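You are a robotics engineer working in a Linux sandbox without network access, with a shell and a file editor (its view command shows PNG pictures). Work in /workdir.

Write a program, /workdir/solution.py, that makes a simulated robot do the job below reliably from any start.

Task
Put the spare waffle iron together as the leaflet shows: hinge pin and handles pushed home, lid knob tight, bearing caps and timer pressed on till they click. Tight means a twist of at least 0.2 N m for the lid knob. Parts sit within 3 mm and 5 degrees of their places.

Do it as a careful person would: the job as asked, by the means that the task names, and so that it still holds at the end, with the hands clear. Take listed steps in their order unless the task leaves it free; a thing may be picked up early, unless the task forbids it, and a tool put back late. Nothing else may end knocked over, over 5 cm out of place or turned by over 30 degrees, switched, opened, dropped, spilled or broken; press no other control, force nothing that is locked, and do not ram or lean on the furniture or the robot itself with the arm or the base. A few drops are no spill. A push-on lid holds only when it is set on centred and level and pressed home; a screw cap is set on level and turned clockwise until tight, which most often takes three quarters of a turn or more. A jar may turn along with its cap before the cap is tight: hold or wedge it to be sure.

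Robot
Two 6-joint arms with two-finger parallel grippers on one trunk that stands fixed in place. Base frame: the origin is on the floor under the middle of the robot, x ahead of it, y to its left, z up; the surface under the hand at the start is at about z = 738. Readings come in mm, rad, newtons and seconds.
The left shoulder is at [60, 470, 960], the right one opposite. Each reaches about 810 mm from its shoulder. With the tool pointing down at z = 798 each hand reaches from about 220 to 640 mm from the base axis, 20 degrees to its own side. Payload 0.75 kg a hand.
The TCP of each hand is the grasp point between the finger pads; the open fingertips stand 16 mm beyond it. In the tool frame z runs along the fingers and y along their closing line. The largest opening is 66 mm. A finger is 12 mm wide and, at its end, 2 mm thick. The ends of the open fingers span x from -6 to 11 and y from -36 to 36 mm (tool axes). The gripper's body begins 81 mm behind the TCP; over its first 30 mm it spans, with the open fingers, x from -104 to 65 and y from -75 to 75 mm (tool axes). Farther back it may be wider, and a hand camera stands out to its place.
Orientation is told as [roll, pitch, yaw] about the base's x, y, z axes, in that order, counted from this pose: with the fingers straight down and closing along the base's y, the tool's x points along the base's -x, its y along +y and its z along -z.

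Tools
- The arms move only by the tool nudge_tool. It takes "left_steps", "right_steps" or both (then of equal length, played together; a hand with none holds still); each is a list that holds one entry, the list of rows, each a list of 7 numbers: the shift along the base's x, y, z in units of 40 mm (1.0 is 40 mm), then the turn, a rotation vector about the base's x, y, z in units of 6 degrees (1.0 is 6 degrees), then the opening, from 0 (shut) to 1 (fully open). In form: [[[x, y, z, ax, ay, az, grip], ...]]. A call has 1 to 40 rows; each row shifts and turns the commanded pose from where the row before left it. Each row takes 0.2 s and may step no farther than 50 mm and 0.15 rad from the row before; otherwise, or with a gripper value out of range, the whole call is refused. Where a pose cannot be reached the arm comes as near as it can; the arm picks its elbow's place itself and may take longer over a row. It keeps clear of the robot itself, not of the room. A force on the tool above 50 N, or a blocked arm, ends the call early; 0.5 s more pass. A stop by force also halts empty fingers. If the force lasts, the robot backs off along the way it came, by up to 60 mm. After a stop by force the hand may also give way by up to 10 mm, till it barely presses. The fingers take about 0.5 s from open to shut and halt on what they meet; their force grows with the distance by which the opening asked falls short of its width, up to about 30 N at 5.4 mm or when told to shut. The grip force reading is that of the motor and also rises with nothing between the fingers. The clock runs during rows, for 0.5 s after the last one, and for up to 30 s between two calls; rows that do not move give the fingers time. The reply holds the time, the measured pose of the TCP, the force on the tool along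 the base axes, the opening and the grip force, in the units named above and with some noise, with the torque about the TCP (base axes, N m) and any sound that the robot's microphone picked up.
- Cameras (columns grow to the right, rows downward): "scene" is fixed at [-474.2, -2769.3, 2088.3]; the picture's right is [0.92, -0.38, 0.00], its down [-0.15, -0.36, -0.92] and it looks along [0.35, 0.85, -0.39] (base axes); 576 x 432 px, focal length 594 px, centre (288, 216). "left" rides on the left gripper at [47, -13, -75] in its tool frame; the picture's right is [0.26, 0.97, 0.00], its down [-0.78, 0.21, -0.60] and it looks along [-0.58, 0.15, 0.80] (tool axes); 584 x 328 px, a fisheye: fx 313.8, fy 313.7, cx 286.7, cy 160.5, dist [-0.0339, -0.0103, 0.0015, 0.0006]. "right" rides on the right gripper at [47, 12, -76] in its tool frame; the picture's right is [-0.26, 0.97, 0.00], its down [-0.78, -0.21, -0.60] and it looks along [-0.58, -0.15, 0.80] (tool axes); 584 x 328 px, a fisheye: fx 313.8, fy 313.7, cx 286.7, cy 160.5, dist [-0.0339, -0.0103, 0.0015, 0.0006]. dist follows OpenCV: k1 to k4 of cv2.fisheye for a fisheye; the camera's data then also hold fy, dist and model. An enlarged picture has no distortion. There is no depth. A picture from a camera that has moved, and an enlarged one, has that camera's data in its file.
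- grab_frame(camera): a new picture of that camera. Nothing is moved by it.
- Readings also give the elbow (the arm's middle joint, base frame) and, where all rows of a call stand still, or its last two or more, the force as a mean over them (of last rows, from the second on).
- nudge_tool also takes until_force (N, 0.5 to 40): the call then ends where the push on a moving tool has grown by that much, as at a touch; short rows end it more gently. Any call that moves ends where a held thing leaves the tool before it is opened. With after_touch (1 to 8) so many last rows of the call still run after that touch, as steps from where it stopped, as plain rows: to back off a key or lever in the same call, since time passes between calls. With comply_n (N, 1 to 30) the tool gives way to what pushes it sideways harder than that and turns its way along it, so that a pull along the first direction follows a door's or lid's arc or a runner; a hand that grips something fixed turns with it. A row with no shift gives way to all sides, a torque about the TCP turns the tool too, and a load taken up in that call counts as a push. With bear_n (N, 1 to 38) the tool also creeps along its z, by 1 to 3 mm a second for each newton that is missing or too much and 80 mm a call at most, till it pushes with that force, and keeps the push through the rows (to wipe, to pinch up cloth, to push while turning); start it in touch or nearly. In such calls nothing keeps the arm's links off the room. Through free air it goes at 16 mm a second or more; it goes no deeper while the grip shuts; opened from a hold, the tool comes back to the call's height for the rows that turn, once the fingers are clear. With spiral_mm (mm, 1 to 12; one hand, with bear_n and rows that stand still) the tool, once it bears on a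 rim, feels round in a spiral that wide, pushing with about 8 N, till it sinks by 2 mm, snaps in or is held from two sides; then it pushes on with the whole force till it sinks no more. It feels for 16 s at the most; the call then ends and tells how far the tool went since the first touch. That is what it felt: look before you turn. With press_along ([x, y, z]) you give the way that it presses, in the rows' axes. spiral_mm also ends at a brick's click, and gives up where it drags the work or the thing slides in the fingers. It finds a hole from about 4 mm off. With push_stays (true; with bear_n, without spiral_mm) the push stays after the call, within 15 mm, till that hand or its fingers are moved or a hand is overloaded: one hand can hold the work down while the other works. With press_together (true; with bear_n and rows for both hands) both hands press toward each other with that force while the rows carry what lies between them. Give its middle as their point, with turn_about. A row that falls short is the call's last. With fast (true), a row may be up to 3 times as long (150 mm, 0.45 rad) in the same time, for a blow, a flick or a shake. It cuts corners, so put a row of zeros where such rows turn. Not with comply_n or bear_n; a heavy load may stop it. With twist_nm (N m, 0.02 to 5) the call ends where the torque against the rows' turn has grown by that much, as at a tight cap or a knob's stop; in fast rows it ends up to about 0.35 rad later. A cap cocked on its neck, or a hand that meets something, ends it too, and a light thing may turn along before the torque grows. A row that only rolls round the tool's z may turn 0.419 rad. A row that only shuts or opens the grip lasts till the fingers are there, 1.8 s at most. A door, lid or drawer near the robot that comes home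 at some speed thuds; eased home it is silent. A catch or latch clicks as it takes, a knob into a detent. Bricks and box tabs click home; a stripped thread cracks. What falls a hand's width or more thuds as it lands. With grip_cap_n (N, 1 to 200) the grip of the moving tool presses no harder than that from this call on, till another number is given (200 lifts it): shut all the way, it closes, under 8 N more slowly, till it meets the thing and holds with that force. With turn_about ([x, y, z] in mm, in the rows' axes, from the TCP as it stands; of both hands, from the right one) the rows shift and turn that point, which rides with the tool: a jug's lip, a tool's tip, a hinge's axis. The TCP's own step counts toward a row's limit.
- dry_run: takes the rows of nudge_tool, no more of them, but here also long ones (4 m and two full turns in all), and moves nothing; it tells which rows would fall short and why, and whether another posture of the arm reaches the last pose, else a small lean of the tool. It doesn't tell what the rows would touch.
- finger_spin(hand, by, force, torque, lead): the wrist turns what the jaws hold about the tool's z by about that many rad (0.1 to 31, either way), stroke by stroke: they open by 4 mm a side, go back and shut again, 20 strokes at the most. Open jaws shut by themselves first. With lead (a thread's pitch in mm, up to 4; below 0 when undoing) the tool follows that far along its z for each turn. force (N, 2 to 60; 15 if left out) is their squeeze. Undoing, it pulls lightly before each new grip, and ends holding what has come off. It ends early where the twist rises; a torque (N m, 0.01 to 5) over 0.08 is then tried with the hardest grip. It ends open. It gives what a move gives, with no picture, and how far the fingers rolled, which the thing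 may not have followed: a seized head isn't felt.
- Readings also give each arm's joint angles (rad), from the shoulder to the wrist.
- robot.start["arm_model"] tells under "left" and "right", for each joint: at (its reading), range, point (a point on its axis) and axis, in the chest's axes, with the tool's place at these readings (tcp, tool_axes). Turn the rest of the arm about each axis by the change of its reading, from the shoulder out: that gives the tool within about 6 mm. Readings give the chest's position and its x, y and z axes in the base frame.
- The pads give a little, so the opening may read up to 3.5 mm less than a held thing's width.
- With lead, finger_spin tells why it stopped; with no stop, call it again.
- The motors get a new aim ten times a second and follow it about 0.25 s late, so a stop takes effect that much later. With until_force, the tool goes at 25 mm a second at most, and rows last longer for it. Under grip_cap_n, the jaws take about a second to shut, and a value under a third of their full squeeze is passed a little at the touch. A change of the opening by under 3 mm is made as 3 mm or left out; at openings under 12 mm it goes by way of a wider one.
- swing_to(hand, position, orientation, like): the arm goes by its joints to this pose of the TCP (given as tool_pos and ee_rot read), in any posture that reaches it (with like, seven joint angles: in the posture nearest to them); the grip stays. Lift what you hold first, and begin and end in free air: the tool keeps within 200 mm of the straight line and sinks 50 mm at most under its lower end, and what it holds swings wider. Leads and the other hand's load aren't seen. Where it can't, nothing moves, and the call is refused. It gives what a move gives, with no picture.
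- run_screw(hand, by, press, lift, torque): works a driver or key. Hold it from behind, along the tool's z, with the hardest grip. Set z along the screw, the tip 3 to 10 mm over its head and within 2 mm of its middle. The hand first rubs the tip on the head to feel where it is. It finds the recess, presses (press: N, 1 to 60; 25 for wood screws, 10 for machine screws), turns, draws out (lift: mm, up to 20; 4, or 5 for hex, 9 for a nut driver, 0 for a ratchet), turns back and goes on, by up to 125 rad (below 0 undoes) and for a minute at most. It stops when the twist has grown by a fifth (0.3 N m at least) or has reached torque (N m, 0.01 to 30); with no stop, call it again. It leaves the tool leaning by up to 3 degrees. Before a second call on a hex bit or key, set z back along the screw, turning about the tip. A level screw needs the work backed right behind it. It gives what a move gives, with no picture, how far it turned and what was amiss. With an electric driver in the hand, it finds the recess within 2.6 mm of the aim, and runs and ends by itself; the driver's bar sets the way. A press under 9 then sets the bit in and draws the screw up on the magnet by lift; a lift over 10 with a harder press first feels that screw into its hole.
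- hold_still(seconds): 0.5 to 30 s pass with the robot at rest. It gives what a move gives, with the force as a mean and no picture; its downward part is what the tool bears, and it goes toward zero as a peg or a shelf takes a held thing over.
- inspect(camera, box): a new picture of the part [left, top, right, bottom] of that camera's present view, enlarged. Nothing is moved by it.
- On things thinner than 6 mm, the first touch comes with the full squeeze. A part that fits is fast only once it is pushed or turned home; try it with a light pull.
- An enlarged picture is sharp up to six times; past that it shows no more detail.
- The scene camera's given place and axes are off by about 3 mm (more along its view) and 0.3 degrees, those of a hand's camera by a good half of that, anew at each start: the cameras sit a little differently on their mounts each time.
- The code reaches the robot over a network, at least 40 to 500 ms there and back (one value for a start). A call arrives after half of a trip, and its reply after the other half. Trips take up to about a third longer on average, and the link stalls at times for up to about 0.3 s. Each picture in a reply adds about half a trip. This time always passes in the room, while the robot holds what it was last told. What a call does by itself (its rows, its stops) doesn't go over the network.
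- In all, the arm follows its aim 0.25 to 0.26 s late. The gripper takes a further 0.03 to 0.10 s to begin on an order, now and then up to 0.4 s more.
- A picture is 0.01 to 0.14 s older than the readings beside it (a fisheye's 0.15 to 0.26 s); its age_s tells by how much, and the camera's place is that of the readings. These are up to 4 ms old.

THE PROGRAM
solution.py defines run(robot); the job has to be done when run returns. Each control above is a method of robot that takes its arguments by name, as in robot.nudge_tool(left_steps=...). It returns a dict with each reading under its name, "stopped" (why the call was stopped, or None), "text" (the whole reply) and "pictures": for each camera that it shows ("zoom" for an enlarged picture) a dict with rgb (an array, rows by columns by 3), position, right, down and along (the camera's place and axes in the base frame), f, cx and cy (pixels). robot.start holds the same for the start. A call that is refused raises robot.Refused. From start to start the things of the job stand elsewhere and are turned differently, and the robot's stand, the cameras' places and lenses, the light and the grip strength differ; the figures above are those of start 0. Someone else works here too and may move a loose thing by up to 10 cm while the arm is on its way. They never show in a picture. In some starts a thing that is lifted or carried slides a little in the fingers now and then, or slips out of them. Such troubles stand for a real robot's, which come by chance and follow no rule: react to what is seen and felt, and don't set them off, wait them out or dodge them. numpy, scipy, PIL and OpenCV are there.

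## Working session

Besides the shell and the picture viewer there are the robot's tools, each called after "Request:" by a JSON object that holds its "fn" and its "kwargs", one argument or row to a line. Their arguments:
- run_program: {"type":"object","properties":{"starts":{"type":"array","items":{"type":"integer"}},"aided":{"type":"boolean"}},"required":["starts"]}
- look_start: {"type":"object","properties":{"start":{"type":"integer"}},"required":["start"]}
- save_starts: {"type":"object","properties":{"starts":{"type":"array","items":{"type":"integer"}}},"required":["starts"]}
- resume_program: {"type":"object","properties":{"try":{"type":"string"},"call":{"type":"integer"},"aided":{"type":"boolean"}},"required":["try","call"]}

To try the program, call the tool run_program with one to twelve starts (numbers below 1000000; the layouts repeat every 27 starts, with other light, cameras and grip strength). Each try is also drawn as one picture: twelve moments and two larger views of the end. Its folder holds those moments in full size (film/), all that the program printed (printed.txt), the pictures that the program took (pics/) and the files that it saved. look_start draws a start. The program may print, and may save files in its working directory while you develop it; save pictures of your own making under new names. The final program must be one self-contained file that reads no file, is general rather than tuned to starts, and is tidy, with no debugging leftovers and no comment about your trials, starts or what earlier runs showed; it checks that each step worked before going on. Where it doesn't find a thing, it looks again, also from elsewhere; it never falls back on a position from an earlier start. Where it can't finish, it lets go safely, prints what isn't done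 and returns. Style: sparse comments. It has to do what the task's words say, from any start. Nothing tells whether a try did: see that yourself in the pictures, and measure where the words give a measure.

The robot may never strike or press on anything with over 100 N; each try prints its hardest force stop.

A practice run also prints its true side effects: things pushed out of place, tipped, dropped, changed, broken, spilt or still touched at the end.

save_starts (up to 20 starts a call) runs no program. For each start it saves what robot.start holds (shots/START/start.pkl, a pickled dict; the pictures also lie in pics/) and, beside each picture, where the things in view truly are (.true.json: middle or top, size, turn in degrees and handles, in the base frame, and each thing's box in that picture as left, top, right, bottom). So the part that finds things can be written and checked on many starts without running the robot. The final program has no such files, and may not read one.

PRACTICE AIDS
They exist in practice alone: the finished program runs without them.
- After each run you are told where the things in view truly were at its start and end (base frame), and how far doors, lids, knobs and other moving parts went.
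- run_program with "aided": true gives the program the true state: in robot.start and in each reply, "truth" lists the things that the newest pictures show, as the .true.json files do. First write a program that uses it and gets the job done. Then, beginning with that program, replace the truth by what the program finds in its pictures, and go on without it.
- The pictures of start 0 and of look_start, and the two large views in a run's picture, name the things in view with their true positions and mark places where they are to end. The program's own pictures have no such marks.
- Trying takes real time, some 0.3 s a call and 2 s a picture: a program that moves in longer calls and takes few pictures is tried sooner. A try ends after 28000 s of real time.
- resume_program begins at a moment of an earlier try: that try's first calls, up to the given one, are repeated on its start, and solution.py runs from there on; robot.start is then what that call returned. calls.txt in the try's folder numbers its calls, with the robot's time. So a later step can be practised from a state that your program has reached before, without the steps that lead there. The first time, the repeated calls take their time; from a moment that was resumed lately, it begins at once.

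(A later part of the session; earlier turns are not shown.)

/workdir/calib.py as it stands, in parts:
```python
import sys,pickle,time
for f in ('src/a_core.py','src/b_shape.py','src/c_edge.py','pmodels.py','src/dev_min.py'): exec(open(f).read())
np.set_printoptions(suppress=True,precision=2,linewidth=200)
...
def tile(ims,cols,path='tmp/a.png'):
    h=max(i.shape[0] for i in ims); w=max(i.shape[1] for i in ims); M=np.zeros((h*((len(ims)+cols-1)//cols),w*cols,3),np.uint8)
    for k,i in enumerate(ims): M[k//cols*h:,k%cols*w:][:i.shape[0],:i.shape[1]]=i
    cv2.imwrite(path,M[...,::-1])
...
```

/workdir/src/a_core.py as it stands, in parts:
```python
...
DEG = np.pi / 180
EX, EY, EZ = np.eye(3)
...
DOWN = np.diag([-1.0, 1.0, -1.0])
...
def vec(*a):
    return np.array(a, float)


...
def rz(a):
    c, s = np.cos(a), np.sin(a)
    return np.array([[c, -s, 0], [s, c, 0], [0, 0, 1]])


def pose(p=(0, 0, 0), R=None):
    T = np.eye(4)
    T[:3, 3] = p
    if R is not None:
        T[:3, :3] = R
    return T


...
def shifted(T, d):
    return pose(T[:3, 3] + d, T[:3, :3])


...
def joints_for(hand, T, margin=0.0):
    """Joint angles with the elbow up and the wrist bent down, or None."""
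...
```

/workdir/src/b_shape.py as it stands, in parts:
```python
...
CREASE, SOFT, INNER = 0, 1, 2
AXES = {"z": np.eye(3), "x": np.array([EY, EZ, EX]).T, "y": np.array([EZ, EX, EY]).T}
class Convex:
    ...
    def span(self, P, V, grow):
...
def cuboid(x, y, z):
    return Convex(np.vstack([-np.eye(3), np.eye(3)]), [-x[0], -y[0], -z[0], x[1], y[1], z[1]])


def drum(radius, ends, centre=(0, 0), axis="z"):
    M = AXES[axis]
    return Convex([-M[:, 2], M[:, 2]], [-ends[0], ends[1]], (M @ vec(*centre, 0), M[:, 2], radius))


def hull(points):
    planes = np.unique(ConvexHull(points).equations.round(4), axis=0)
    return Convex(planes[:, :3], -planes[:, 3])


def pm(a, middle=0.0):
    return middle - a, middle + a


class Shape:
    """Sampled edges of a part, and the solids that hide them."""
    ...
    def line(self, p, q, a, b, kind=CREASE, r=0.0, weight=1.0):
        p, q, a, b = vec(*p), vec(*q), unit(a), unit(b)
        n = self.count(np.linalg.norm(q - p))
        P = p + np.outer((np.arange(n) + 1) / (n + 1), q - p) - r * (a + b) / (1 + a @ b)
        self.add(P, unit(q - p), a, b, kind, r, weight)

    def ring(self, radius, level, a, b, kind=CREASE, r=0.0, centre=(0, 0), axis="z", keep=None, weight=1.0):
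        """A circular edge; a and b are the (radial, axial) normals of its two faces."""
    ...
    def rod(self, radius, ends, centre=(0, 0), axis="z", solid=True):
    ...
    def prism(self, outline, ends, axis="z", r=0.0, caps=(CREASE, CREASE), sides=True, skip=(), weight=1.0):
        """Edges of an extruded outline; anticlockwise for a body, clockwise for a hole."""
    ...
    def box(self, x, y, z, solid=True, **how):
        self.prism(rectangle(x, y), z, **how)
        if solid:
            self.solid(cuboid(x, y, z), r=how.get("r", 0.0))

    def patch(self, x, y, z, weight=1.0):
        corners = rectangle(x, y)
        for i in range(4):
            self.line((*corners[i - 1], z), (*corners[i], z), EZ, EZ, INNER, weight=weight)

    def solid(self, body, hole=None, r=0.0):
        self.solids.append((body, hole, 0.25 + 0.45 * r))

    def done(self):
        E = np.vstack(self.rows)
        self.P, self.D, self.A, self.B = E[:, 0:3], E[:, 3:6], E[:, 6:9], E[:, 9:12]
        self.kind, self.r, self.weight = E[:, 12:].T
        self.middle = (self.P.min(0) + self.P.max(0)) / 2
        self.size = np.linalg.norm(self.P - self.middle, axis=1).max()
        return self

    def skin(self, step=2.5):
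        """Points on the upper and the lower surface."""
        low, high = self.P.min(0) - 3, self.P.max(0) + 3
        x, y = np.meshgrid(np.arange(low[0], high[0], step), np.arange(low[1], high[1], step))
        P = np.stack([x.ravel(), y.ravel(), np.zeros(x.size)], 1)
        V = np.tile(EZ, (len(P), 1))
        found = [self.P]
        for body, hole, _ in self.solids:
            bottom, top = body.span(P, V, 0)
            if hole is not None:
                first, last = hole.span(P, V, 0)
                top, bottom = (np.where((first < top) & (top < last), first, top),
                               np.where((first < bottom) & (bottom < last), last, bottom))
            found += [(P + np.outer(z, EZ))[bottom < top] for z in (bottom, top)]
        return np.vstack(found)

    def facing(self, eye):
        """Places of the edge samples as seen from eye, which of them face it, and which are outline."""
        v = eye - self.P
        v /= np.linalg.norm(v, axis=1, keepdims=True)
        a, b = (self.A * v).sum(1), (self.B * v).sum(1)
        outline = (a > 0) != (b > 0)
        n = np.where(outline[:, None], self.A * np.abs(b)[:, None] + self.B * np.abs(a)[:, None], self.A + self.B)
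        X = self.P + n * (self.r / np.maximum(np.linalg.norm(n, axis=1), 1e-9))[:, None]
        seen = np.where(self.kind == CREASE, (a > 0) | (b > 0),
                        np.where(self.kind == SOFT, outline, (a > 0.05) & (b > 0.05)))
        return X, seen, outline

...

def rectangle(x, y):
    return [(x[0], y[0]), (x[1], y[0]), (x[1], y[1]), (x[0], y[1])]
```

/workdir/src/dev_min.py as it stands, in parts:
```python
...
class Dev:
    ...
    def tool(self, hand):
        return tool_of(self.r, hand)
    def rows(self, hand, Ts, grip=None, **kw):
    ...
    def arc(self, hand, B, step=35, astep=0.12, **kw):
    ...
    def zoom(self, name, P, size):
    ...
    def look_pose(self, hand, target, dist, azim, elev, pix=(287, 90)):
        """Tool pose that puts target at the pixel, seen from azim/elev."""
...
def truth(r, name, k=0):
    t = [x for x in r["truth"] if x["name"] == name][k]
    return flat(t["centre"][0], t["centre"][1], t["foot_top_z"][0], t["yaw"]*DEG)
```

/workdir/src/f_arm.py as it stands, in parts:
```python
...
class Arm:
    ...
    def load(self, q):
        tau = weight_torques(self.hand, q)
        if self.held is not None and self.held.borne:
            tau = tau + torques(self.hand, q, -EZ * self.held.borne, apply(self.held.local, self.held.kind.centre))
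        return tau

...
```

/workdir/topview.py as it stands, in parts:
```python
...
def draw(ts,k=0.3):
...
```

View /workdir/start0/pics/000_scene.png

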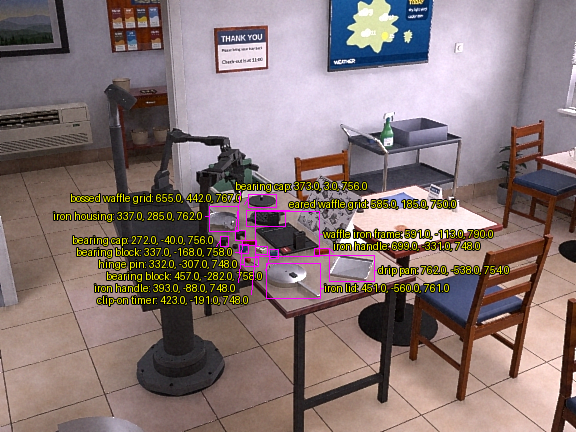

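```bash
cd /workdir; cat topview.py plot.py; ls runs runs/008_start3 runs/006_start7 tmp; cat exp4.py; grep -n "" alltruth.txt | head -20
```

```text
import json,glob,sys,numpy as np,cv2
def truth_of(s):
    out={}
    for f in sorted(glob.glob(f'shots/{s}/pics/*.true.json')):
        d=json.load(open(f)); d=d['things'] if isinstance(d,dict) else d
        for t in d: out[(t['name'],round(t['centre'][0]),round(t['centre'][1]))]=t
    return list(out.values())
COL={'bearing block':(255,100,0),'bearing cap':(0,0,0),'iron handle':(0,0,255),'hinge pin':(255,0,255),'lid knob':(60,60,60),'clip-on timer':(0,160,160)}
def draw(ts,k=0.3):
    im=np.full((int(800*k),int(1500*k),3),255,np.uint8)
    px=lambda x,y:(int((650-y)*k),int((950-x)*k))
    for sy in (470,-470): cv2.circle(im,px(60,sy),int(590*k),(180,220,180),1)
    for t in ts:
        a=np.radians(t['yaw']); c=np.array(t['centre'][:2]); R=np.array([[np.cos(a),-np.sin(a)],[np.sin(a),np.cos(a)]]); w,h=t['size'][:2]
        P=[px(*(c+R@(sx*w/2,sy*h/2))) for sx,sy in ((-1,-1),(1,-1),(1,1),(-1,1))]
        if t['name'] in COL: cv2.fillPoly(im,[np.array(P)],COL[t['name']])
        else: cv2.polylines(im,[np.array(P)],True,(0,0,0),1)
    return im
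if __name__=='__main__':
    ims=[]
    for s in range(28):
        im=draw(truth_of(s)); cv2.putText(im,str(s),(5,15),0,0.5,(0,0,0)); cv2.rectangle(im,(0,0),im.shape[1::-1],(0,0,0)); ims.append(im)
    cv2.imwrite('tmp/a.png',np.vstack([np.hstack(ims[i:i+4]) for i in range(0,28,4)]))
import numpy as np,cv2
def panel(x,y,c=None,title='',w=290,h=250,line=False):
    im=np.full((h,w,3),255,np.uint8); x=np.asarray(x,float); Y=np.asarray(y,float).reshape(len(x),-1)
    x0,x1,y0,y1=x.min(),x.max()+1e-9,Y.min(),Y.max()+1e-9
    px=lambda a,b:(int(10+(a-x0)/(x1-x0)*(w-20)),int(h-22-(b-y0)/(y1-y0)*(h-46)))
    cv2.line(im,px(x0,0),px(x1,0),(200,200,200)); cv2.line(im,px(0,y0),px(0,y1),(200,200,200))
    for k,y in enumerate(Y.T):
        base=[(0,0,255),(0,160,0),(255,0,0),(0,0,0),(255,0,255),(0,180,180)][k%6]
        col=[base]*len(x) if c is None else cv2.applyColorMap((255*(c-np.min(c))/(np.ptp(c)+1e-9)).astype(np.uint8),cv2.COLORMAP_JET).reshape(-1,3).tolist()
        if line: cv2.polylines(im,[np.array([px(a,b) for a,b in zip(x,y)])],False,base,1,cv2.LINE_AA)
        for a,b,o in zip(x,y,col): cv2.circle(im,px(a,b),2 if line else 3,o,-1)
    cv2.putText(im,'%s y %.2f..%.2f'%(title,y0,y1),(3,12),0,.42,(0,0,0)); cv2.putText(im,'x %.2f..%.2f'%(x0,x1),(3,h-5),0,.42,(0,0,0)); cv2.rectangle(im,(0,0),(w,h),(0,0,0)); return im
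def save(ps,cols,path='tmp/a.png'):
    ps=ps+[ps[0]*0]*(-len(ps)%cols); cv2.imwrite(path,np.vstack([np.hstack(ps[i:i+cols]) for i in range(0,len(ps),cols)]))
runs:
003_start0
004_start0
005_start1
006_start7
007_start1
007_start11
007_start3
007_start4
007_start8
008_start12
008_start3
008_start7
009_start12
010_start3
010_start7

runs/006_start7:
calls.txt
film
film.png
log.pkl
pics
printed.txt
solution.py

runs/008_start3:
calls.txt
film
film.png
log.pkl
pics
printed.txt
solution.py

tmp:
a.png
b.png
bundle.pkl
cams12.pkl
cams3.pkl
cams7.pkl
f2.py
fit0.pkl
fit1.pkl
fit10.pkl
fit100.pkl
fit101.pkl
fit11.pkl
fit12.pkl
fit13.pkl
fit14.pkl
fit15.pkl
fit16.pkl
fit17.pkl
fit18.pkl
fit19.pkl
fit2.pkl
fit20.pkl
fit21.pkl
fit22.pkl
fit23.pkl
fit24.pkl
fit25.pkl
fit26.pkl
fit3.pkl
fit36.pkl
fit39.pkl
fit4.pkl
fit42.pkl
fit43.pkl
fit45.pkl
fit46.pkl
fit47.pkl
fit48.pkl
fit5.pkl
fit50.pkl
fit52.pkl
fit53.pkl
fit55.pkl
fit56.pkl
fit57.pkl
fit58.pkl
fit59.pkl
fit6.pkl
fit60.pkl
fit61.pkl
fit62.pkl
fit63.pkl
fit65.pkl
fit66.pkl
fit67.pkl
fit68.pkl
fit69.pkl
fit7.pkl
fit70.pkl
fit71.pkl
fit72.pkl
fit73.pkl
fit75.pkl
fit76.pkl
fit77.pkl
fit78.pkl
fit79.pkl
fit8.pkl
fit80.pkl
fit81.pkl
fit82.pkl
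fit83.pkl
fit85.pkl
fit86.pkl
fit87.pkl
fit88.pkl
fit89.pkl
fit9.pkl
fit90.pkl
fit91.pkl
fit92.pkl
fit93.pkl
fit95.pkl
fit98.pkl
fit99.pkl
v.py

def tool_pose(hand, p, tilt, spin, side=0.0):
    w = np.asarray(p) - shoulder(hand); az = np.arctan2(w[1], w[0])
    return pose(p, rz(az) @ rx(side) @ ry(-tilt) @ rz(spin) @ DOWN)

def run(robot):
    d = Dev(robot)
    r0 = robot.start
    F = truth(r0, "waffle iron frame"); zt = F[2,3]
    LOG = []
    rs = np.random.RandomState(int(F[0,3]))
    def snap(hand, tag):
        r = robot.hold_still(seconds=0.5); d.r = r
        z = robot.grab_frame(camera=hand)
        LOG.append(dict(tag=tag, hand=hand, r={k:v for k,v in r.items() if k not in ("pictures","truth")}, cmd=d.cmd[hand].copy(), pic=z["pictures"][hand], truth=z["truth"], grip=d.grip[hand]))
    for h in SIDE:
        snap(h, "start")
        d.arc(h, pose((330, 480*SIDE[h], 1020), DOWN))
    for h in SIDE:
        for g in (1.0, 0.75, 0.5, 0.25, 0.0, 1.0):
            d.rows(h, [d.cmd[h]]*4, grip=g); snap(h, "finger")
            if g in (0.5, 0.0):
                z = d.zoom(h, apply(d.tool(h), (0,0,0)), 70)
                LOG.append(dict(LOG[-1], tag="tip", pic=z["pictures"]["zoom"]))
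        n = 0
        while n < 24:
            p = vec(rs.uniform(300, 620), SIDE[h]*rs.uniform(-100, 480), zt + rs.uniform(170, 290))
            if p[0] > F[0,3] - 10: continue
            T = tool_pose(h, p, rs.uniform(-15, 35)*DEG, rs.uniform(-100, 100)*DEG, rs.uniform(-15,15)*DEG)
            if joints_for(h, T, 0.08) is None: continue
            c = Camera(d.pic[h]); c.T = T @ d.mount[h]
            g = c.on_level(vec(287, 130), zt)
            if not (380 < g[0] < 700 and -560 < g[1] < 420): continue
            n += 1
            d.arc(h, T); snap(h, "pose")
            if n % 4 == 0:
                for dv in ((0,0,-12), (0,0,12), (0,12,0), (0,-12,0)):
                    d.line(h, shifted(d.cmd[h], dv), step=6); snap(h, "small")
        d.arc(h, pose((330, 480*SIDE[h], 1020), DOWN))
    pickle.dump(LOG, open("log.pkl", "wb"))
1:START 0 15
2:    waffle iron frame    [591.0, -113.0, 790.0] [340.0, 210.0, 104.0] -84.0 0 [738.0, 842.0] {}
3:    drip pan             [762.0, -538.0, 754.0] [200.0, 180.0, 32.0] -130.0 0 [738.0, 770.0] {}
4:    bearing block        [337.0, -168.0, 758.0] [24.0, 38.0, 40.0] -98.0 0 [738.0, 778.0] {}
5:    bearing block        [457.0, -282.0, 758.0] [24.0, 38.0, 40.0] 61.0 0 [738.0, 778.0] {}
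6:    iron housing         [337.0, 285.0, 762.0] [418.0, 190.0, 49.0] 95.0 0 [738.0, 787.0] {}
7:    eared waffle grid    [585.0, 185.0, 750.0] [174.0, 230.0, 25.0] -87.0 0 [738.0, 763.0] {}
8:    bossed waffle grid   [655.0, 442.0, 767.0] [174.0, 174.0, 57.0] -12.0 0 [738.0, 795.0] {}
9:    iron lid             [451.0, -560.0, 761.0] [375.0, 190.0, 46.0] -77.0 0 [738.0, 784.0] {}
10:    hinge pin            [332.0, -307.0, 748.0] [20.0, 90.0, 20.0] -157.0 0 [738.0, 758.0] {}
11:    iron handle          [393.0, -88.0, 748.0] [74.0, 24.0, 20.0] -22.0 0 [738.0, 758.0] {}
12:    iron handle          [699.0, -331.0, 748.0] [74.0, 24.0, 20.0] -7.0 0 [738.0, 758.0] {}
13:    bearing cap          [373.0, 3.0, 756.0] [31.0, 49.0, 36.0] -58.0 0 [738.0, 774.0] {}
14:    bearing cap          [272.0, -40.0, 756.0] [31.0, 49.0, 36.0] 150.0 0 [738.0, 774.0] {}
15:    lid knob             [310.0, -112.0, 748.0] [30.0, 30.0, 21.0] -140.0 0 [738.0, 759.0] {}
16:    clip-on timer        [423.0, -191.0, 748.0] [48.0, 36.0, 20.0] -64.0 0 [738.0, 758.0] {}
17:START 1 15
18:    waffle iron frame    [635.0, -116.0, 795.0] [340.0, 210.0, 104.0] -85.0 0 [743.0, 847.0] {}
19:    drip pan             [701.0, -568.0, 759.0] [200.0, 180.0, 32.0] 25.0 0 [743.0, 775.0] {}
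20:    bearing block        [434.0, -18.0, 763.0] [24.0, 38.0, 40.0] -117.0 0 [743.0, 783.0] {}
```

```bash
cd /workdir; ls runs/003_start0/pics runs/004_start0/pics runs/005_start1/pics | head -120; cat exp1.py; cat mont.py; rm -f tmp/a.png; python topview.py
```

```text
runs/003_start0/pics:
000_left.json
000_left.png
000_right.json
000_right.png
000_scene.json
000_scene.png
001_zoom.json
001_zoom.png
002_zoom.json
002_zoom.png
003_zoom.json
003_zoom.png
004_zoom.json
004_zoom.png
005_zoom.json
005_zoom.png
006_zoom.json
006_zoom.png
007_zoom.json
007_zoom.png
008_zoom.json
008_zoom.png
009_zoom.json
009_zoom.png
010_zoom.json
010_zoom.png

runs/004_start0/pics:
000_left.json
000_left.png
000_right.json
000_right.png
000_scene.json
000_scene.png
002_left.json
002_left.png
003_zoom.json
003_zoom.png
004_zoom.json
004_zoom.png
005_zoom.json
005_zoom.png
006_zoom.json
006_zoom.png
007_zoom.json
007_zoom.png
008_zoom.json
008_zoom.png
009_zoom.json
009_zoom.png
010_zoom.json
010_zoom.png
011_zoom.json
011_zoom.png
012_zoom.json
012_zoom.png
013_zoom.json
013_zoom.png
014_zoom.json
014_zoom.png

runs/005_start1/pics:
000_left.json
000_left.png
000_right.json
000_right.png
000_scene.json
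000_scene.png
004_right.json
004_right.png
005_zoom.json
005_zoom.png
006_zoom.json
006_zoom.png
007_zoom.json
007_zoom.png
009_right.json
009_right.png
010_zoom.json
010_zoom.png
011_zoom.json
011_zoom.png
012_zoom.json
012_zoom.png
014_right.json
014_right.png
015_zoom.json
015_zoom.png
017_zoom.json
017_zoom.png
018_zoom.json
018_zoom.png

def run(robot):
    d = Dev(robot)
    print(robot.start["truth"][:2])
    for h in SIDE:
        print(h, gap(forward(h, d.q(h)), d.tool(h)), joints_for(h, d.tool(h)), d.q(h), d.mount[h].round(3))
    # leaflet plane, from the scene picture
    F = truth(robot.start, "waffle iron frame")
    d.arc("left", pose((300, 330, 1030), DOWN))
    for fx in (-110, 0, 110):
        C = apply(F, (fx, 190, 130))
        T = d.look_pose("right", C, 330, 20*DEG, 32*DEG, pix=(287, 130))
        print(T.round(2), joints_for("right", T))
        d.arc("right", T)
        print(d.r["text"])
        robot.grab_frame(camera="right")
        for dy, dz in ((40, 75), (0, 0), (-40, -75)):
            d.zoom("right", apply(F, (fx, 190+dy, 130+dz)), 170)
import sys
from PIL import Image, ImageDraw
def mont(files,out,cols=3,scale=1.0,rot=0):
    ims=[Image.open(f).convert('RGB') for f in files]
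    if rot: ims=[i.rotate(rot,expand=True) for i in ims]
    ims=[i.resize((int(i.width*scale),int(i.height*scale)),Image.LANCZOS) if scale!=1 else i for i in ims]
    w=max(i.width for i in ims);h=max(i.height for i in ims)
    rows=(len(ims)+cols-1)//cols
    M=Image.new('RGB',(w*cols,h*rows))
    for k,i in enumerate(ims):
        ImageDraw.Draw(i).text((3,3),files[k].split('/')[-1],fill=(255,255,0))
        M.paste(i,((k%cols)*w,(k//cols)*h))
    M.save(out)
if __name__=='__main__':
    out=sys.argv[1];cols=int(sys.argv[2]);scale=float(sys.argv[3]);rot=int(sys.argv[4])
    mont(sys.argv[5:],out,cols,scale,rot)
```

View /workdir/tmp/a.png

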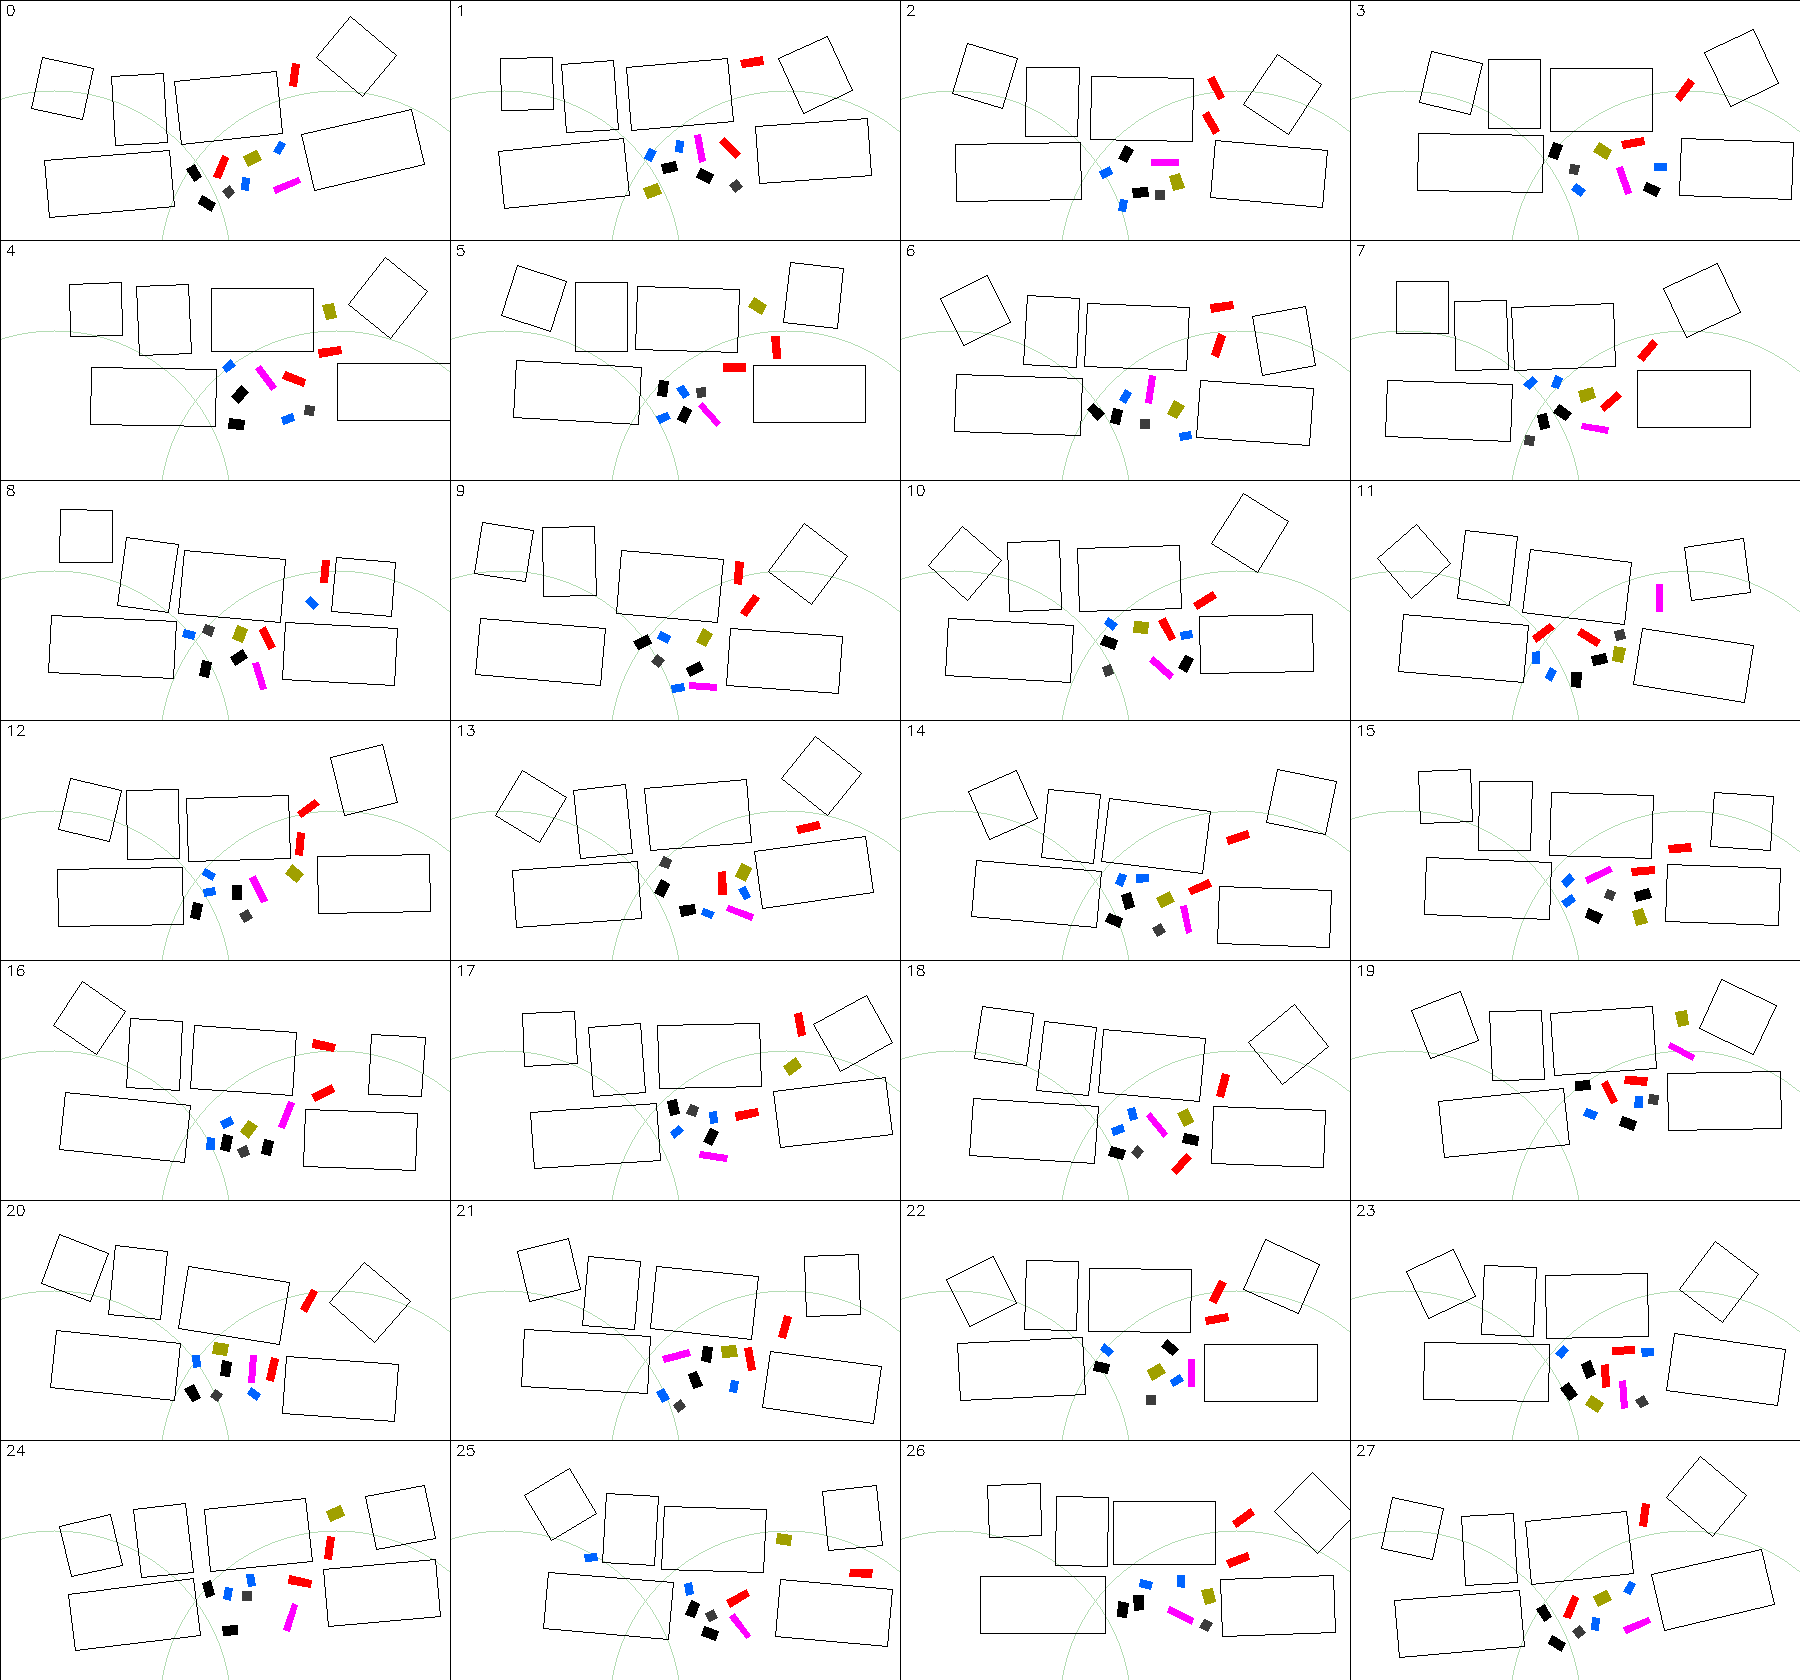

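```bash
cd /workdir; python - <<'E'
import re
s=open('src/b_shape.py').read()
a=s.index('    def skin(self'); b=s.index('    def facing')
s=s[:a]+'''    def skin(self, step):
        """Points all over the surface."""
        found = [self.P]
        for M in AXES.values():
            low, high = (self.P @ M).min(0) - 3, (self.P @ M).max(0) + 3
            u, v = np.meshgrid(np.arange(low[0], high[0], step), np.arange(low[1], high[1], step))
            P = np.stack([u.ravel(), v.ravel(), np.zeros(u.size)], 1) @ M.T
            V = np.tile(M[:, 2], (len(P), 1))
            for body, hole, _ in self.solids:
                near, far = body.span(P, V, 0)
                first, last = (far, far) if hole is None else hole.span(P, V, 0)
                first, last = np.where(first < last, [first, last], far)
                for a, b in ((near, np.minimum(first, far)), (np.maximum(last, near), far)):
                    found += [(P + t[:, None] * V)[a < b - 0.01] for t in (a, b)]
        return thinned(np.vstack(found), step)

'''+s[b:]
s=s.replace('''def rectangle(x, y):''','''def thinned(P, step):
    return P[np.unique(np.round(P / step), axis=0, return_index=True)[1]]


def rectangle(x, y):''')
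open('src/b_shape.py','w').write(s)
E
cat > src/d_parts.py <<'E'


# ---------------------------------------------------------------- the parts, in mm from the middle of their foot

BOTH = (-1, 1)


def frame_shape(s):
    s.box(pm(170), pm(105), (2, 17), r=3)
    s.prism(rectangle(pm(105.5), pm(95.5)), (17, 20), caps=(INNER, CREASE), sides=False)
    s.prism(rectangle(pm(101.5), pm(91.5))[::-1], (17, 20), caps=(INNER, CREASE), sides=False)
    s.solid(cuboid(pm(105.5), pm(95.5), (17, 20)), cuboid(pm(101.5), pm(91.5), (0, 50)))
    for x in (-150, 150):
        s.box(pm(15, x), pm(28), (17, 104), r=0.8, caps=(INNER, CREASE), solid=False)
        s.solid(cuboid(pm(15, x), pm(28), (17, 104)), cuboid(pm(8.2, x), pm(12.2), (90, 120)), r=1)
        s.prism(rectangle(pm(7, x), pm(11))[::-1], (90, 102.8), caps=(None, CREASE), sides=False)
        s.prism(rectangle(pm(8.2, x), pm(12.2))[::-1], (90, 104), caps=(None, CREASE), sides=False)
    s.patch(pm(22, 140), pm(20, -71.7), 17.3)
    s.ring(4, 19, (1, 0), (0, 1), centre=(-140, -72))


def pan_shape(s):
    for k in BOTH:
        for a, b, out in (((k * 100, -80), (k * 100, 80), k * EX), ((-90, k * 90), (90, k * 90), k * EY)):
            c, d = a - 2 * out[:2], b - 2 * out[:2]
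            s.line((*a, 16.3), (*b, 16.3), out, EZ)
            s.line((*c, 16.3), (*d, 16.3), -out, EZ)
            s.line((*a, 0), (*b, 0), out, -EZ, r=3)
            s.line((*c, 2), (*d, 2), -out, EZ, INNER)
        s.box(pm(22), pm(1.5, k * 88.5), (17, 32))
    s.solid(cuboid(pm(100), pm(90), (0, 16.3)), cuboid(pm(98), pm(88), (2, 50)), r=2)


def block_shape(s):
    half = [(19, 12), (19, 38.5), (17.5, 40), (12.9, 40), (11.4, 38.5), (11.4, 28)]
    s.prism(half + [(-y, z) for y, z in half[::-1]], pm(12), "x")
    s.box(pm(6.5), pm(10.5), (0, 12), caps=(CREASE, None))
    s.solid(cuboid(pm(12), pm(19), (12, 28)))
    for k in BOTH:
        s.solid(hull([(x, k * y, z) for x in pm(12) for y, z in half]))


def knuckle(s, y, z, keep):
    s.rod(9, y, (z, -116), "y")
    for end, k in zip(y, BOTH):
        s.ring(9, end, (1, 0), (0, k), centre=(z, -116), axis="y", keep=keep)
        s.ring(4.6, end, (-1, 0), (0, k), centre=(z, -116), axis="y")


def housing_shape(s):
    for radius, k in ((95, 1), (89.5, -1)):
        s.ring(radius, 26, (k, 0), (0, 1), keep=lambda P: np.abs(P[:, 0]) > 0.19)
    s.ring(95, 0, (1, 0), (0, -1), r=2)
    s.ring(88, 4, (-1, 0), (0, 1), INNER)
    s.rod(95, (3, 26), solid=False)
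    s.solid(drum(95, (0, 26)), drum(89.5, (4, 99)), r=2)
    s.box((-168, -94), pm(11), (15.4, 26), skip=(1,))
    s.box((94, 180), pm(11), (15.4, 26), skip=(3,))
    s.box((180, 250), pm(7.3), (16, 26), skip=(3,))
    for k in BOTH:
        for j in BOTH:
            s.line((j * 15.7, k * 88.5, 26), (j * 15.7, k * 93.5, 26), (-j, 0, 0), EZ)
        knuckle(s, pm(5, k * 21), 40, lambda P: P[:, 2] > -0.6)
        s.box((-120, -93), pm(5, k * 21), (14, 24), skip=(1,))


def cap_shape(s):
    s.box(pm(15.5), pm(24.5), (30, 36), r=1.5)
    for k in BOTH:
        s.box(pm(15.5), pm(6, k * 18.5), (0, 30), caps=(CREASE, None), solid=False, skip=(1 - k,))
        s.solid(cuboid(pm(15.5), pm(6, k * 18.5), (0, 30)), cuboid(pm(12.5), pm(19.5), (-5, 50)))
        for j in BOTH:
            s.line((j * 15.5, k * 12.5, 1), (j * 15.5, k * 12.5, 30), (j, 0, 0), (0, -k, 0))
            s.line((j * 12.5, k * 12.5, 1), (j * 12.5, k * 12.5, 30), (-j, 0, 0), (0, -k, 0))


def handle_shape(s):
    s.prism(rectangle(pm(12), (0, 20)), (-37, 31), "x")
    s.solid(cuboid((-37, 31), pm(12), (0, 20)), cuboid((-50, 20), pm(8), pm(6.1, 10)))
    s.box((31, 37), pm(12), (0, 20), r=1.5)
    s.prism(rectangle(pm(8), pm(6.1, 10))[::-1], (-35.4, 20), "x", caps=(CREASE, None), sides=False)


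def eared_shape(s):
    s.ring(87, 25, (1, 0), (0, 1), keep=lambda P: np.abs(P[:, 0]) > 0.16)
    s.ring(81.1, 25, (-1, 0), (0, 1))
    s.ring(87, 0, (1, 0), (0, -1), r=1)
    s.rod(87, (2, 25), solid=False)
    s.solid(drum(87, (0, 25)), drum(81.1, (10, 99)), r=1)
    for k in BOTH:
        s.box(pm(14), pm(14, k * 101), (13.2, 25), skip=(1 - k,))
    for i in range(-3, 4):
        for j in range(-3, 4):
            if i * i + j * j <= 9:
                s.box(pm(6.15, i * 23), pm(6.15, j * 23), (10, 18), caps=(None, CREASE), sides=False)


def bossed_shape(s):
    s.ring(87, 14, (1, 0), (0, 1), r=1)
    s.ring(87, 5.3, (1, 0), (0, -1), r=1)
    s.rod(87, (6.3, 13), solid=False)
    s.solid(drum(87, (5.3, 14)), r=1.5)
    for radius, foot, top in ((11, 14, 36.7), (3.8, 36.7, 57)):
        s.rod(radius, (foot, top))
        s.ring(radius, top, (1, 0), (0, 1), r=0.6)
        s.ring(radius, foot, (1, 0), (0, 1), INNER)


def lid_shape(s):
    s.ring(95, 0, (1, 0), (0, -1))
    s.rod(95, (0, 24.7))
    s.ring(95, 24.7, (1, 0), (1, 1))
    s.ring(84, 34.4, (1, 1), (0.1, 1))
    s.solid(drum(84, (0, 34.4)))
    s.ring(4.5, 35, (-1, 0), (0, 1))
    s.box((40.5, 75), pm(11.3), (35, 46), caps=(None, CREASE))
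    s.box((96, 250), pm(7.1), (17, 27), skip=(3,))
    knuckle(s, pm(15), 14, lambda P: P[:, 0] < 0.5)
    s.box((-108, -94), pm(15), (12, 22), skip=(1,))


def pin_shape(s):
    s.box(pm(10), (-45, -15), (0, 20), r=2)
    s.rod(3.8, (-15, 45), (10, 0), "y")
    s.ring(3.8, 45, (1, 0), (0, 1), centre=(10, 0), axis="y", r=0.5)


def knob_shape(s):
    s.rod(15, (6.2, 18.6))
    s.ring(15, 18.6, (1, 0), (1, 1))
    s.ring(13.3, 21, (1, 1), (0, 1))
    s.ring(15, 6.2, (1, 0), (1, -1))
    s.solid(drum(13.3, (6, 21)))


def timer_shape(s):
    s.box(pm(24), pm(18), (10, 19.5), r=2)
    s.box(pm(24), pm(18), (0, 10), caps=(CREASE, None))
    s.patch(pm(19), (-1.4, 14.4), 19.7)
    s.ring(4.5, 20.5, (1, 0), (0, 1), centre=(0, -9.4))


class Kind:
    """turns: how many ways round it looks the same (0: any); centre: of its weight; weight: about, in N."""

    def __init__(self, name, draw, step, turns, centre, weight):
        self.name, self.turns, self.centre, self.weight = name, turns, vec(*centre), weight
        self.shape = Shape(step)
        draw(self.shape)
        self.shape.done()
        self.skin = self.shape.skin(3.0)
        self.coarse = thinned(self.skin, 9.0)


FRAME = Kind("frame", frame_shape, 2.5, 1, (0, 0, 20), 12)
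PAN = Kind("drip pan", pan_shape, 3, 2, (0, 0, 4), 1.2)
BLOCK = Kind("bearing block", block_shape, 1.5, 2, (0, 0, 21), 0.2)
HOUSING = Kind("housing", housing_shape, 2.5, 1, (8, 0, 12), 2.5)
CAP = Kind("bearing cap", cap_shape, 1.5, 2, (0, 0, 22), 0.2)
HANDLE = Kind("handle", handle_shape, 1.5, 1, (2, 0, 10), 0.2)
EARED = Kind("eared grid", eared_shape, 3, 2, (0, 0, 10), 2.0)
BOSSED = Kind("bossed grid", bossed_shape, 2.5, 0, (0, 0, 10), 2.0)
LID = Kind("lid", lid_shape, 2.5, 1, (12, 0, 22), 2.0)
PIN = Kind("hinge pin", pin_shape, 1.5, 1, (0, -18, 10), 0.3)
KNOB = Kind("lid knob", knob_shape, 1.5, 0, (0, 0, 12), 0.1)
TIMER = Kind("timer", timer_shape, 1.5, 1, (0, 0, 12), 0.2)
E
cat > tmp/t.py <<'E'
import time
t=time.time()
for f in ('a_core','b_shape','c_edge','d_parts'): exec(open(f'src/{f}.py').read())
print(time.time()-t)
for k in (FRAME,PAN,BLOCK,HOUSING,CAP,HANDLE,EARED,BOSSED,LID,PIN,KNOB,TIMER): print(k.name,len(k.shape.P),len(k.skin),len(k.coarse),k.skin.min(0).round(),k.skin.max(0).round())
E
python tmp/t.py; python - <<'E'
import pickle
d=pickle.load(open('/workdir/shots/3/start.pkl','rb'))
print(d.keys()); print(d['text'] if 'text' in d else '')
E
```

```text
0.7834672927856445
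frame 2902 22729 2550 [-170. -105.    2.] [170. 105. 104.]
drip pan 1072 9869 671 [-100.  -90.    0.] [100.  90.  32.]
bearing block 472 734 63 [-12. -19.   0.] [12. 19. 40.]
housing 1625 11491 914 [-168.  -95.    0.] [250.  95.  49.]
bearing cap 528 1069 152 [-16. -24.   0.] [16. 24. 36.]
handle 464 1212 75 [-37. -12.   0.] [37. 12. 20.]
eared grid 1125 9574 1154 [ -87. -115.    0.] [ 87. 115.  25.]
bossed grid 606 6064 675 [-87. -87.   5.] [87. 87. 57.]
lid 1233 13486 1541 [-125.  -95.    0.] [250.  95.  46.]
hinge pin 364 539 48 [-10. -45.   0.] [10. 44. 20.]
lid knob 211 428 42 [-15. -15.   6.] [15. 15. 21.]
timer 474 980 105 [-24. -18.   0.] [24. 18. 20.]
dict_keys(['stopped', 'text', 'time', 'left_tool_pos', 'left_ee_rot', 'left_contact_force', 'left_moment', 'left_gripper_width', 'left_grasp_force', 'left_joint angles', 'left_elbow', 'right_tool_pos', 'right_ee_rot', 'right_contact_force', 'right_moment', 'right_gripper_width', 'right_grasp_force', 'right_joint angles', 'right_elbow', 'chest position', 'chest axes', 'pictures', 'arm_model'])
time: 0.0
left_tool_pos: [350.2, 33.0, 999.0]
left_ee_rot: [0.014, 0.01, -0.005]
left_contact_force: [1.4, -0.4, 0.9]
left_moment: [0.01, 0.06, 0.02]
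left_gripper_width: 66.0
left_grasp_force: 0.0
left_joint angles: [0.984, 0.66, 0.0, 0.784, 0.0, 1.716, 0.979]
left_elbow: [188.0, 278.0, 1161.0]
right_tool_pos: [373.0, -389.1, 1121.2]
right_ee_rot: [-0.002, 0.014, 0.004]
right_contact_force: [1.3, -0.4, -0.3]
right_moment: [-0.01, 0.03, -0.02]
right_gripper_width: 66.0
right_grasp_force: 0.1
right_joint angles: [0.251, -0.093, 0.0, 1.475, 0.002, 1.775, 0.248]
right_elbow: [89.9, -462.1, 1263.9]
chest position: [0.1, -0.1, 960.0]
chest axes: [[1.0, 0.0002, 0.0], [-0.0002, 1.0, 0.0], [0.0, 0.0, 1.0]]
```

```bash
cd /workdir; grep -A16 "START 12 " alltruth.txt; cat > exp7.py <<'E'

def run(robot):
    d = Dev(robot)
    zt = truth(robot.start, "waffle iron frame")[2,3]
    LOG = []
    def keep(tag, r=None):
        r = d.r if r is None else r
        LOG.append(dict(tag=tag, r={k:v for k,v in r.items() if k not in ("pictures","truth")}, cmd=d.cmd["right"].copy()))
    def sync(h, T):
        a = Rotation.from_matrix(T[:3,:3] @ DOWN).as_euler("xyz")
        q = joints_for(h, T)
        d.r = robot.swing_to(hand=h, position=T[:3,3].tolist(), orientation=a.tolist(), like=np.insert(q,2,0).tolist()); d.cmd[h] = T
    sync("left", pose((330, 330, 1040), DOWN))
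    P = vec(400, -130, 1010)
    sync("right", pose(P, rz(0.7) @ DOWN))
    C = P + (0, 0, 80)
    T = d.look_pose("left", C, 330, -70*DEG, 8*DEG, pix=(287, 110))
    d.arc("left", T)
    pics = []
    for spin in (0, 90, 170, -90):
        d.arc("right", pose(P, rz(0.7 - spin*DEG) @ DOWN))
        z = d.zoom("left", C, 330)
        pics.append(dict(pic=z["pictures"]["zoom"], r={k:v for k,v in z.items() if k not in ("pictures","truth")}, r2={k:v for k,v in d.r.items() if k not in ("pictures","truth")}))
        z = d.zoom("left", P + (0,0,25), 130)
        pics.append(dict(pic=z["pictures"]["zoom"], r={k:v for k,v in z.items() if k not in ("pictures","truth")}, r2={k:v for k,v in d.r.items() if k not in ("pictures","truth")}))
    d.arc("left", pose((330, 330, 1040), DOWN))
    h = "right"
    d.grip[h] = 0.0
    for spot in ((330, -380), (560, -365)):
        T0 = pose((*spot, zt + 110), DOWN)
        d.arc(h, shifted(T0, (0,0,100)))
        def ref(tag):
            d.line(h, shifted(d.cmd[h], (0,0,60)), step=20); d.line(h, shifted(d.cmd[h], (0,0,-30)), step=10, rest=2); keep(tag)
        sync(h, shifted(T0, (0,0,-30))); keep("sync"); ref("ref")
        d.line(h, shifted(d.cmd[h], (0,0,-120)), step=5, until_force=6); keep("touch")
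        d.cmd[h] = d.tool(h); ref("after touch")
        sync(h, shifted(T0, (0,0,-30))); ref("ref")
        d.line(h, shifted(d.cmd[h], (0,0,-70)), step=10, rest=2); keep("near")
        for k in range(22):
            d.rows(h, [shifted(d.cmd[h], (0,0,-3))]*3); keep("press")
            if d.r["stopped"] or np.linalg.norm(d.r["right_contact_force"]) > 40: break
        for k in range(10):
            d.rows(h, [shifted(d.cmd[h], (0,0,4))]*3); keep("release")
        d.line(h, shifted(d.cmd[h], (0,0,50)))
        sync(h, shifted(T0, (0,0,-30))); ref("ref")
        d.line(h, shifted(d.cmd[h], (0,0,-70)), step=10, rest=2); keep("near")
        d.rows(h, [d.cmd[h]]*15, bear_n=10); keep("bear10")
        d.rows(h, [d.cmd[h]]*15, bear_n=30); keep("bear30")
        d.rows(h, [d.cmd[h]]*3); keep("still")
        d.cmd[h] = d.tool(h); ref("after bear")
        sync(h, shifted(T0, (0,0,-30))); ref("ref")
        d.line(h, shifted(d.cmd[h], (0,0,-70)), step=10, rest=2); keep("near")
        d.rows(h, [d.cmd[h]]*5, bear_n=15, spiral_mm=4); keep("spiral")
        d.cmd[h] = d.tool(h); ref("after spiral")
        sync(h, shifted(T0, (0,0,100)))
    pickle.dump(LOG, open("log.pkl", "wb")); pickle.dump(pics, open("pics.pkl", "wb"))
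E
cat src/a_core.py src/dev_min.py exp7.py > solution.py
```

```text
START 12 15
    waffle iron frame    [589.0, -144.0, 799.0] [340.0, 210.0, 104.0] -88.0 0 [747.0, 851.0] {}
    drip pan             [749.0, -562.0, 763.0] [200.0, 180.0, 32.0] -166.0 0 [747.0, 779.0] {}
    bearing block        [378.0, -48.0, 767.0] [24.0, 38.0, 40.0] 10.0 0 [747.0, 787.0] {}
    bearing block        [435.0, -47.0, 767.0] [24.0, 38.0, 40.0] 151.0 0 [747.0, 787.0] {}
    iron housing         [359.0, 249.0, 771.0] [418.0, 190.0, 49.0] -89.0 0 [747.0, 796.0] {}
    eared waffle grid    [603.0, 139.0, 759.0] [174.0, 230.0, 25.0] -89.0 0 [747.0, 772.0] {}
    bossed waffle grid   [649.0, 350.0, 776.0] [174.0, 174.0, 57.0] 77.0 0 [747.0, 804.0] {}
    iron lid             [402.0, -597.0, 770.0] [375.0, 190.0, 46.0] -89.0 0 [747.0, 793.0] {}
    hinge pin            [386.0, -212.0, 757.0] [20.0, 90.0, 20.0] -64.0 0 [747.0, 767.0] {}
    iron handle          [655.0, -377.0, 757.0] [74.0, 24.0, 20.0] 126.0 0 [747.0, 767.0] {}
    iron handle          [537.0, -350.0, 757.0] [74.0, 24.0, 20.0] 175.0 0 [747.0, 767.0] {}
    bearing cap          [313.0, -5.0, 765.0] [31.0, 49.0, 36.0] -103.0 0 [747.0, 783.0] {}
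    bearing cap          [375.0, -141.0, 765.0] [31.0, 49.0, 36.0] -90.0 0 [747.0, 783.0] {}
    lid knob             [296.0, -170.0, 757.0] [30.0, 30.0, 21.0] 34.0 0 [747.0, 768.0] {}
    clip-on timer        [438.0, -332.0, 757.0] [48.0, 36.0, 20.0] -130.0 0 [747.0, 767.0] {}
START 13 15
```

Request:
{"fn": "run_program", "kwargs": {
  "starts": [12],
  "aided": true
}}

```text
start 12: the program ran to its end; ended at 229 s after 112 calls; force stops 0; side effects: none; picture: runs/011_start12/film.png
truly, at the start (base frame, mm): waffle iron frame middle [589.0, -144.0, 799.0], turned -88.0 degrees; drip pan middle [749.0, -562.0, 763.0], turned -166.0 degrees; bearing block middle [378.0, -48.0, 767.0], turned 10.0 degrees; bearing block middle [435.0, -47.0, 767.0], turned 151.0 degrees; iron housing middle [359.0, 249.0, 771.0], turned -89.0 degrees; eared waffle grid middle [603.0, 139.0, 759.0], turned -89.0 degrees; bossed waffle grid middle [649.0, 350.0, 776.0], turned 77.0 degrees; iron lid middle [402.0, -597.0, 770.0], turned -89.0 degrees; hinge pin middle [386.0, -212.0, 757.0], turned -64.0 degrees; iron handle middle [655.0, -377.0, 757.0], turned 126.0 degrees; iron handle middle [537.0, -350.0, 757.0], turned 175.0 degrees; bearing cap middle [313.0, -5.0, 765.0], turned -103.0 degrees; bearing cap middle [375.0, -141.0, 765.0], turned -90.0 degrees; lid knob middle [296.0, -170.0, 757.0], turned 34.0 degrees; clip-on timer middle [438.0, -332.0, 757.0], turned -130.0 degrees
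truly, at the end (base frame, mm): waffle iron frame middle [589.0, -144.0, 799.0], turned -88.0 degrees; drip pan middle [749.0, -562.0, 763.0], turned -166.0 degrees; bearing block middle [378.0, -48.0, 767.0], turned 10.0 degrees; bearing block middle [435.0, -47.0, 767.0], turned 151.0 degrees; iron housing middle [359.0, 249.0, 771.0], turned -89.0 degrees; eared waffle grid middle [603.0, 139.0, 759.0], turned -89.0 degrees; bossed waffle grid middle [649.0, 350.0, 776.0], turned 77.0 degrees; iron lid middle [402.0, -597.0, 770.0], turned -89.0 degrees; hinge pin middle [386.0, -212.0, 757.0], turned -64.0 degrees; iron handle middle [655.0, -377.0, 757.0], turned 126.0 degrees; iron handle middle [542.0, -348.0, 757.0], turned 178.0 degrees; bearing cap middle [313.0, -5.0, 765.0], turned -103.0 degrees; bearing cap middle [375.0, -141.0, 765.0], turned -90.0 degrees; lid knob middle [296.0, -170.0, 757.0], turned 34.0 degrees; clip-on timer middle [438.0, -332.0, 757.0], turned -130.0 degrees; leaflet middle [828.0, -156.0, 879.0], turned -89.0 degrees
  !! {'stopped': "stopped in row 21 (right hand): the force on the tool changed by as much as was asked; the commanded pose now lies on the row's line, as far along as the tool got", 'stopped in row 21 (right hand)': "the force on the tool changed by as much as was asked; the commanded pose now lies on the row's line, as far along as the tool got"}
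  !! {'the right tool went since the first touch': [-1.1, 0.6, 0.0]}
  !! {'stopped': "stopped in row 17 (right hand): the force on the tool changed by as much as was asked; the commanded pose now lies on the row's line, as far along as the tool got", 'stopped in row 17 (right hand)': "the force on the tool changed by as much as was asked; the commanded pose now lies on the row's line, as far along as the tool got"}
  !! {'the right tool went since the first touch': [-2.8, 0.3, -1.7]}
```

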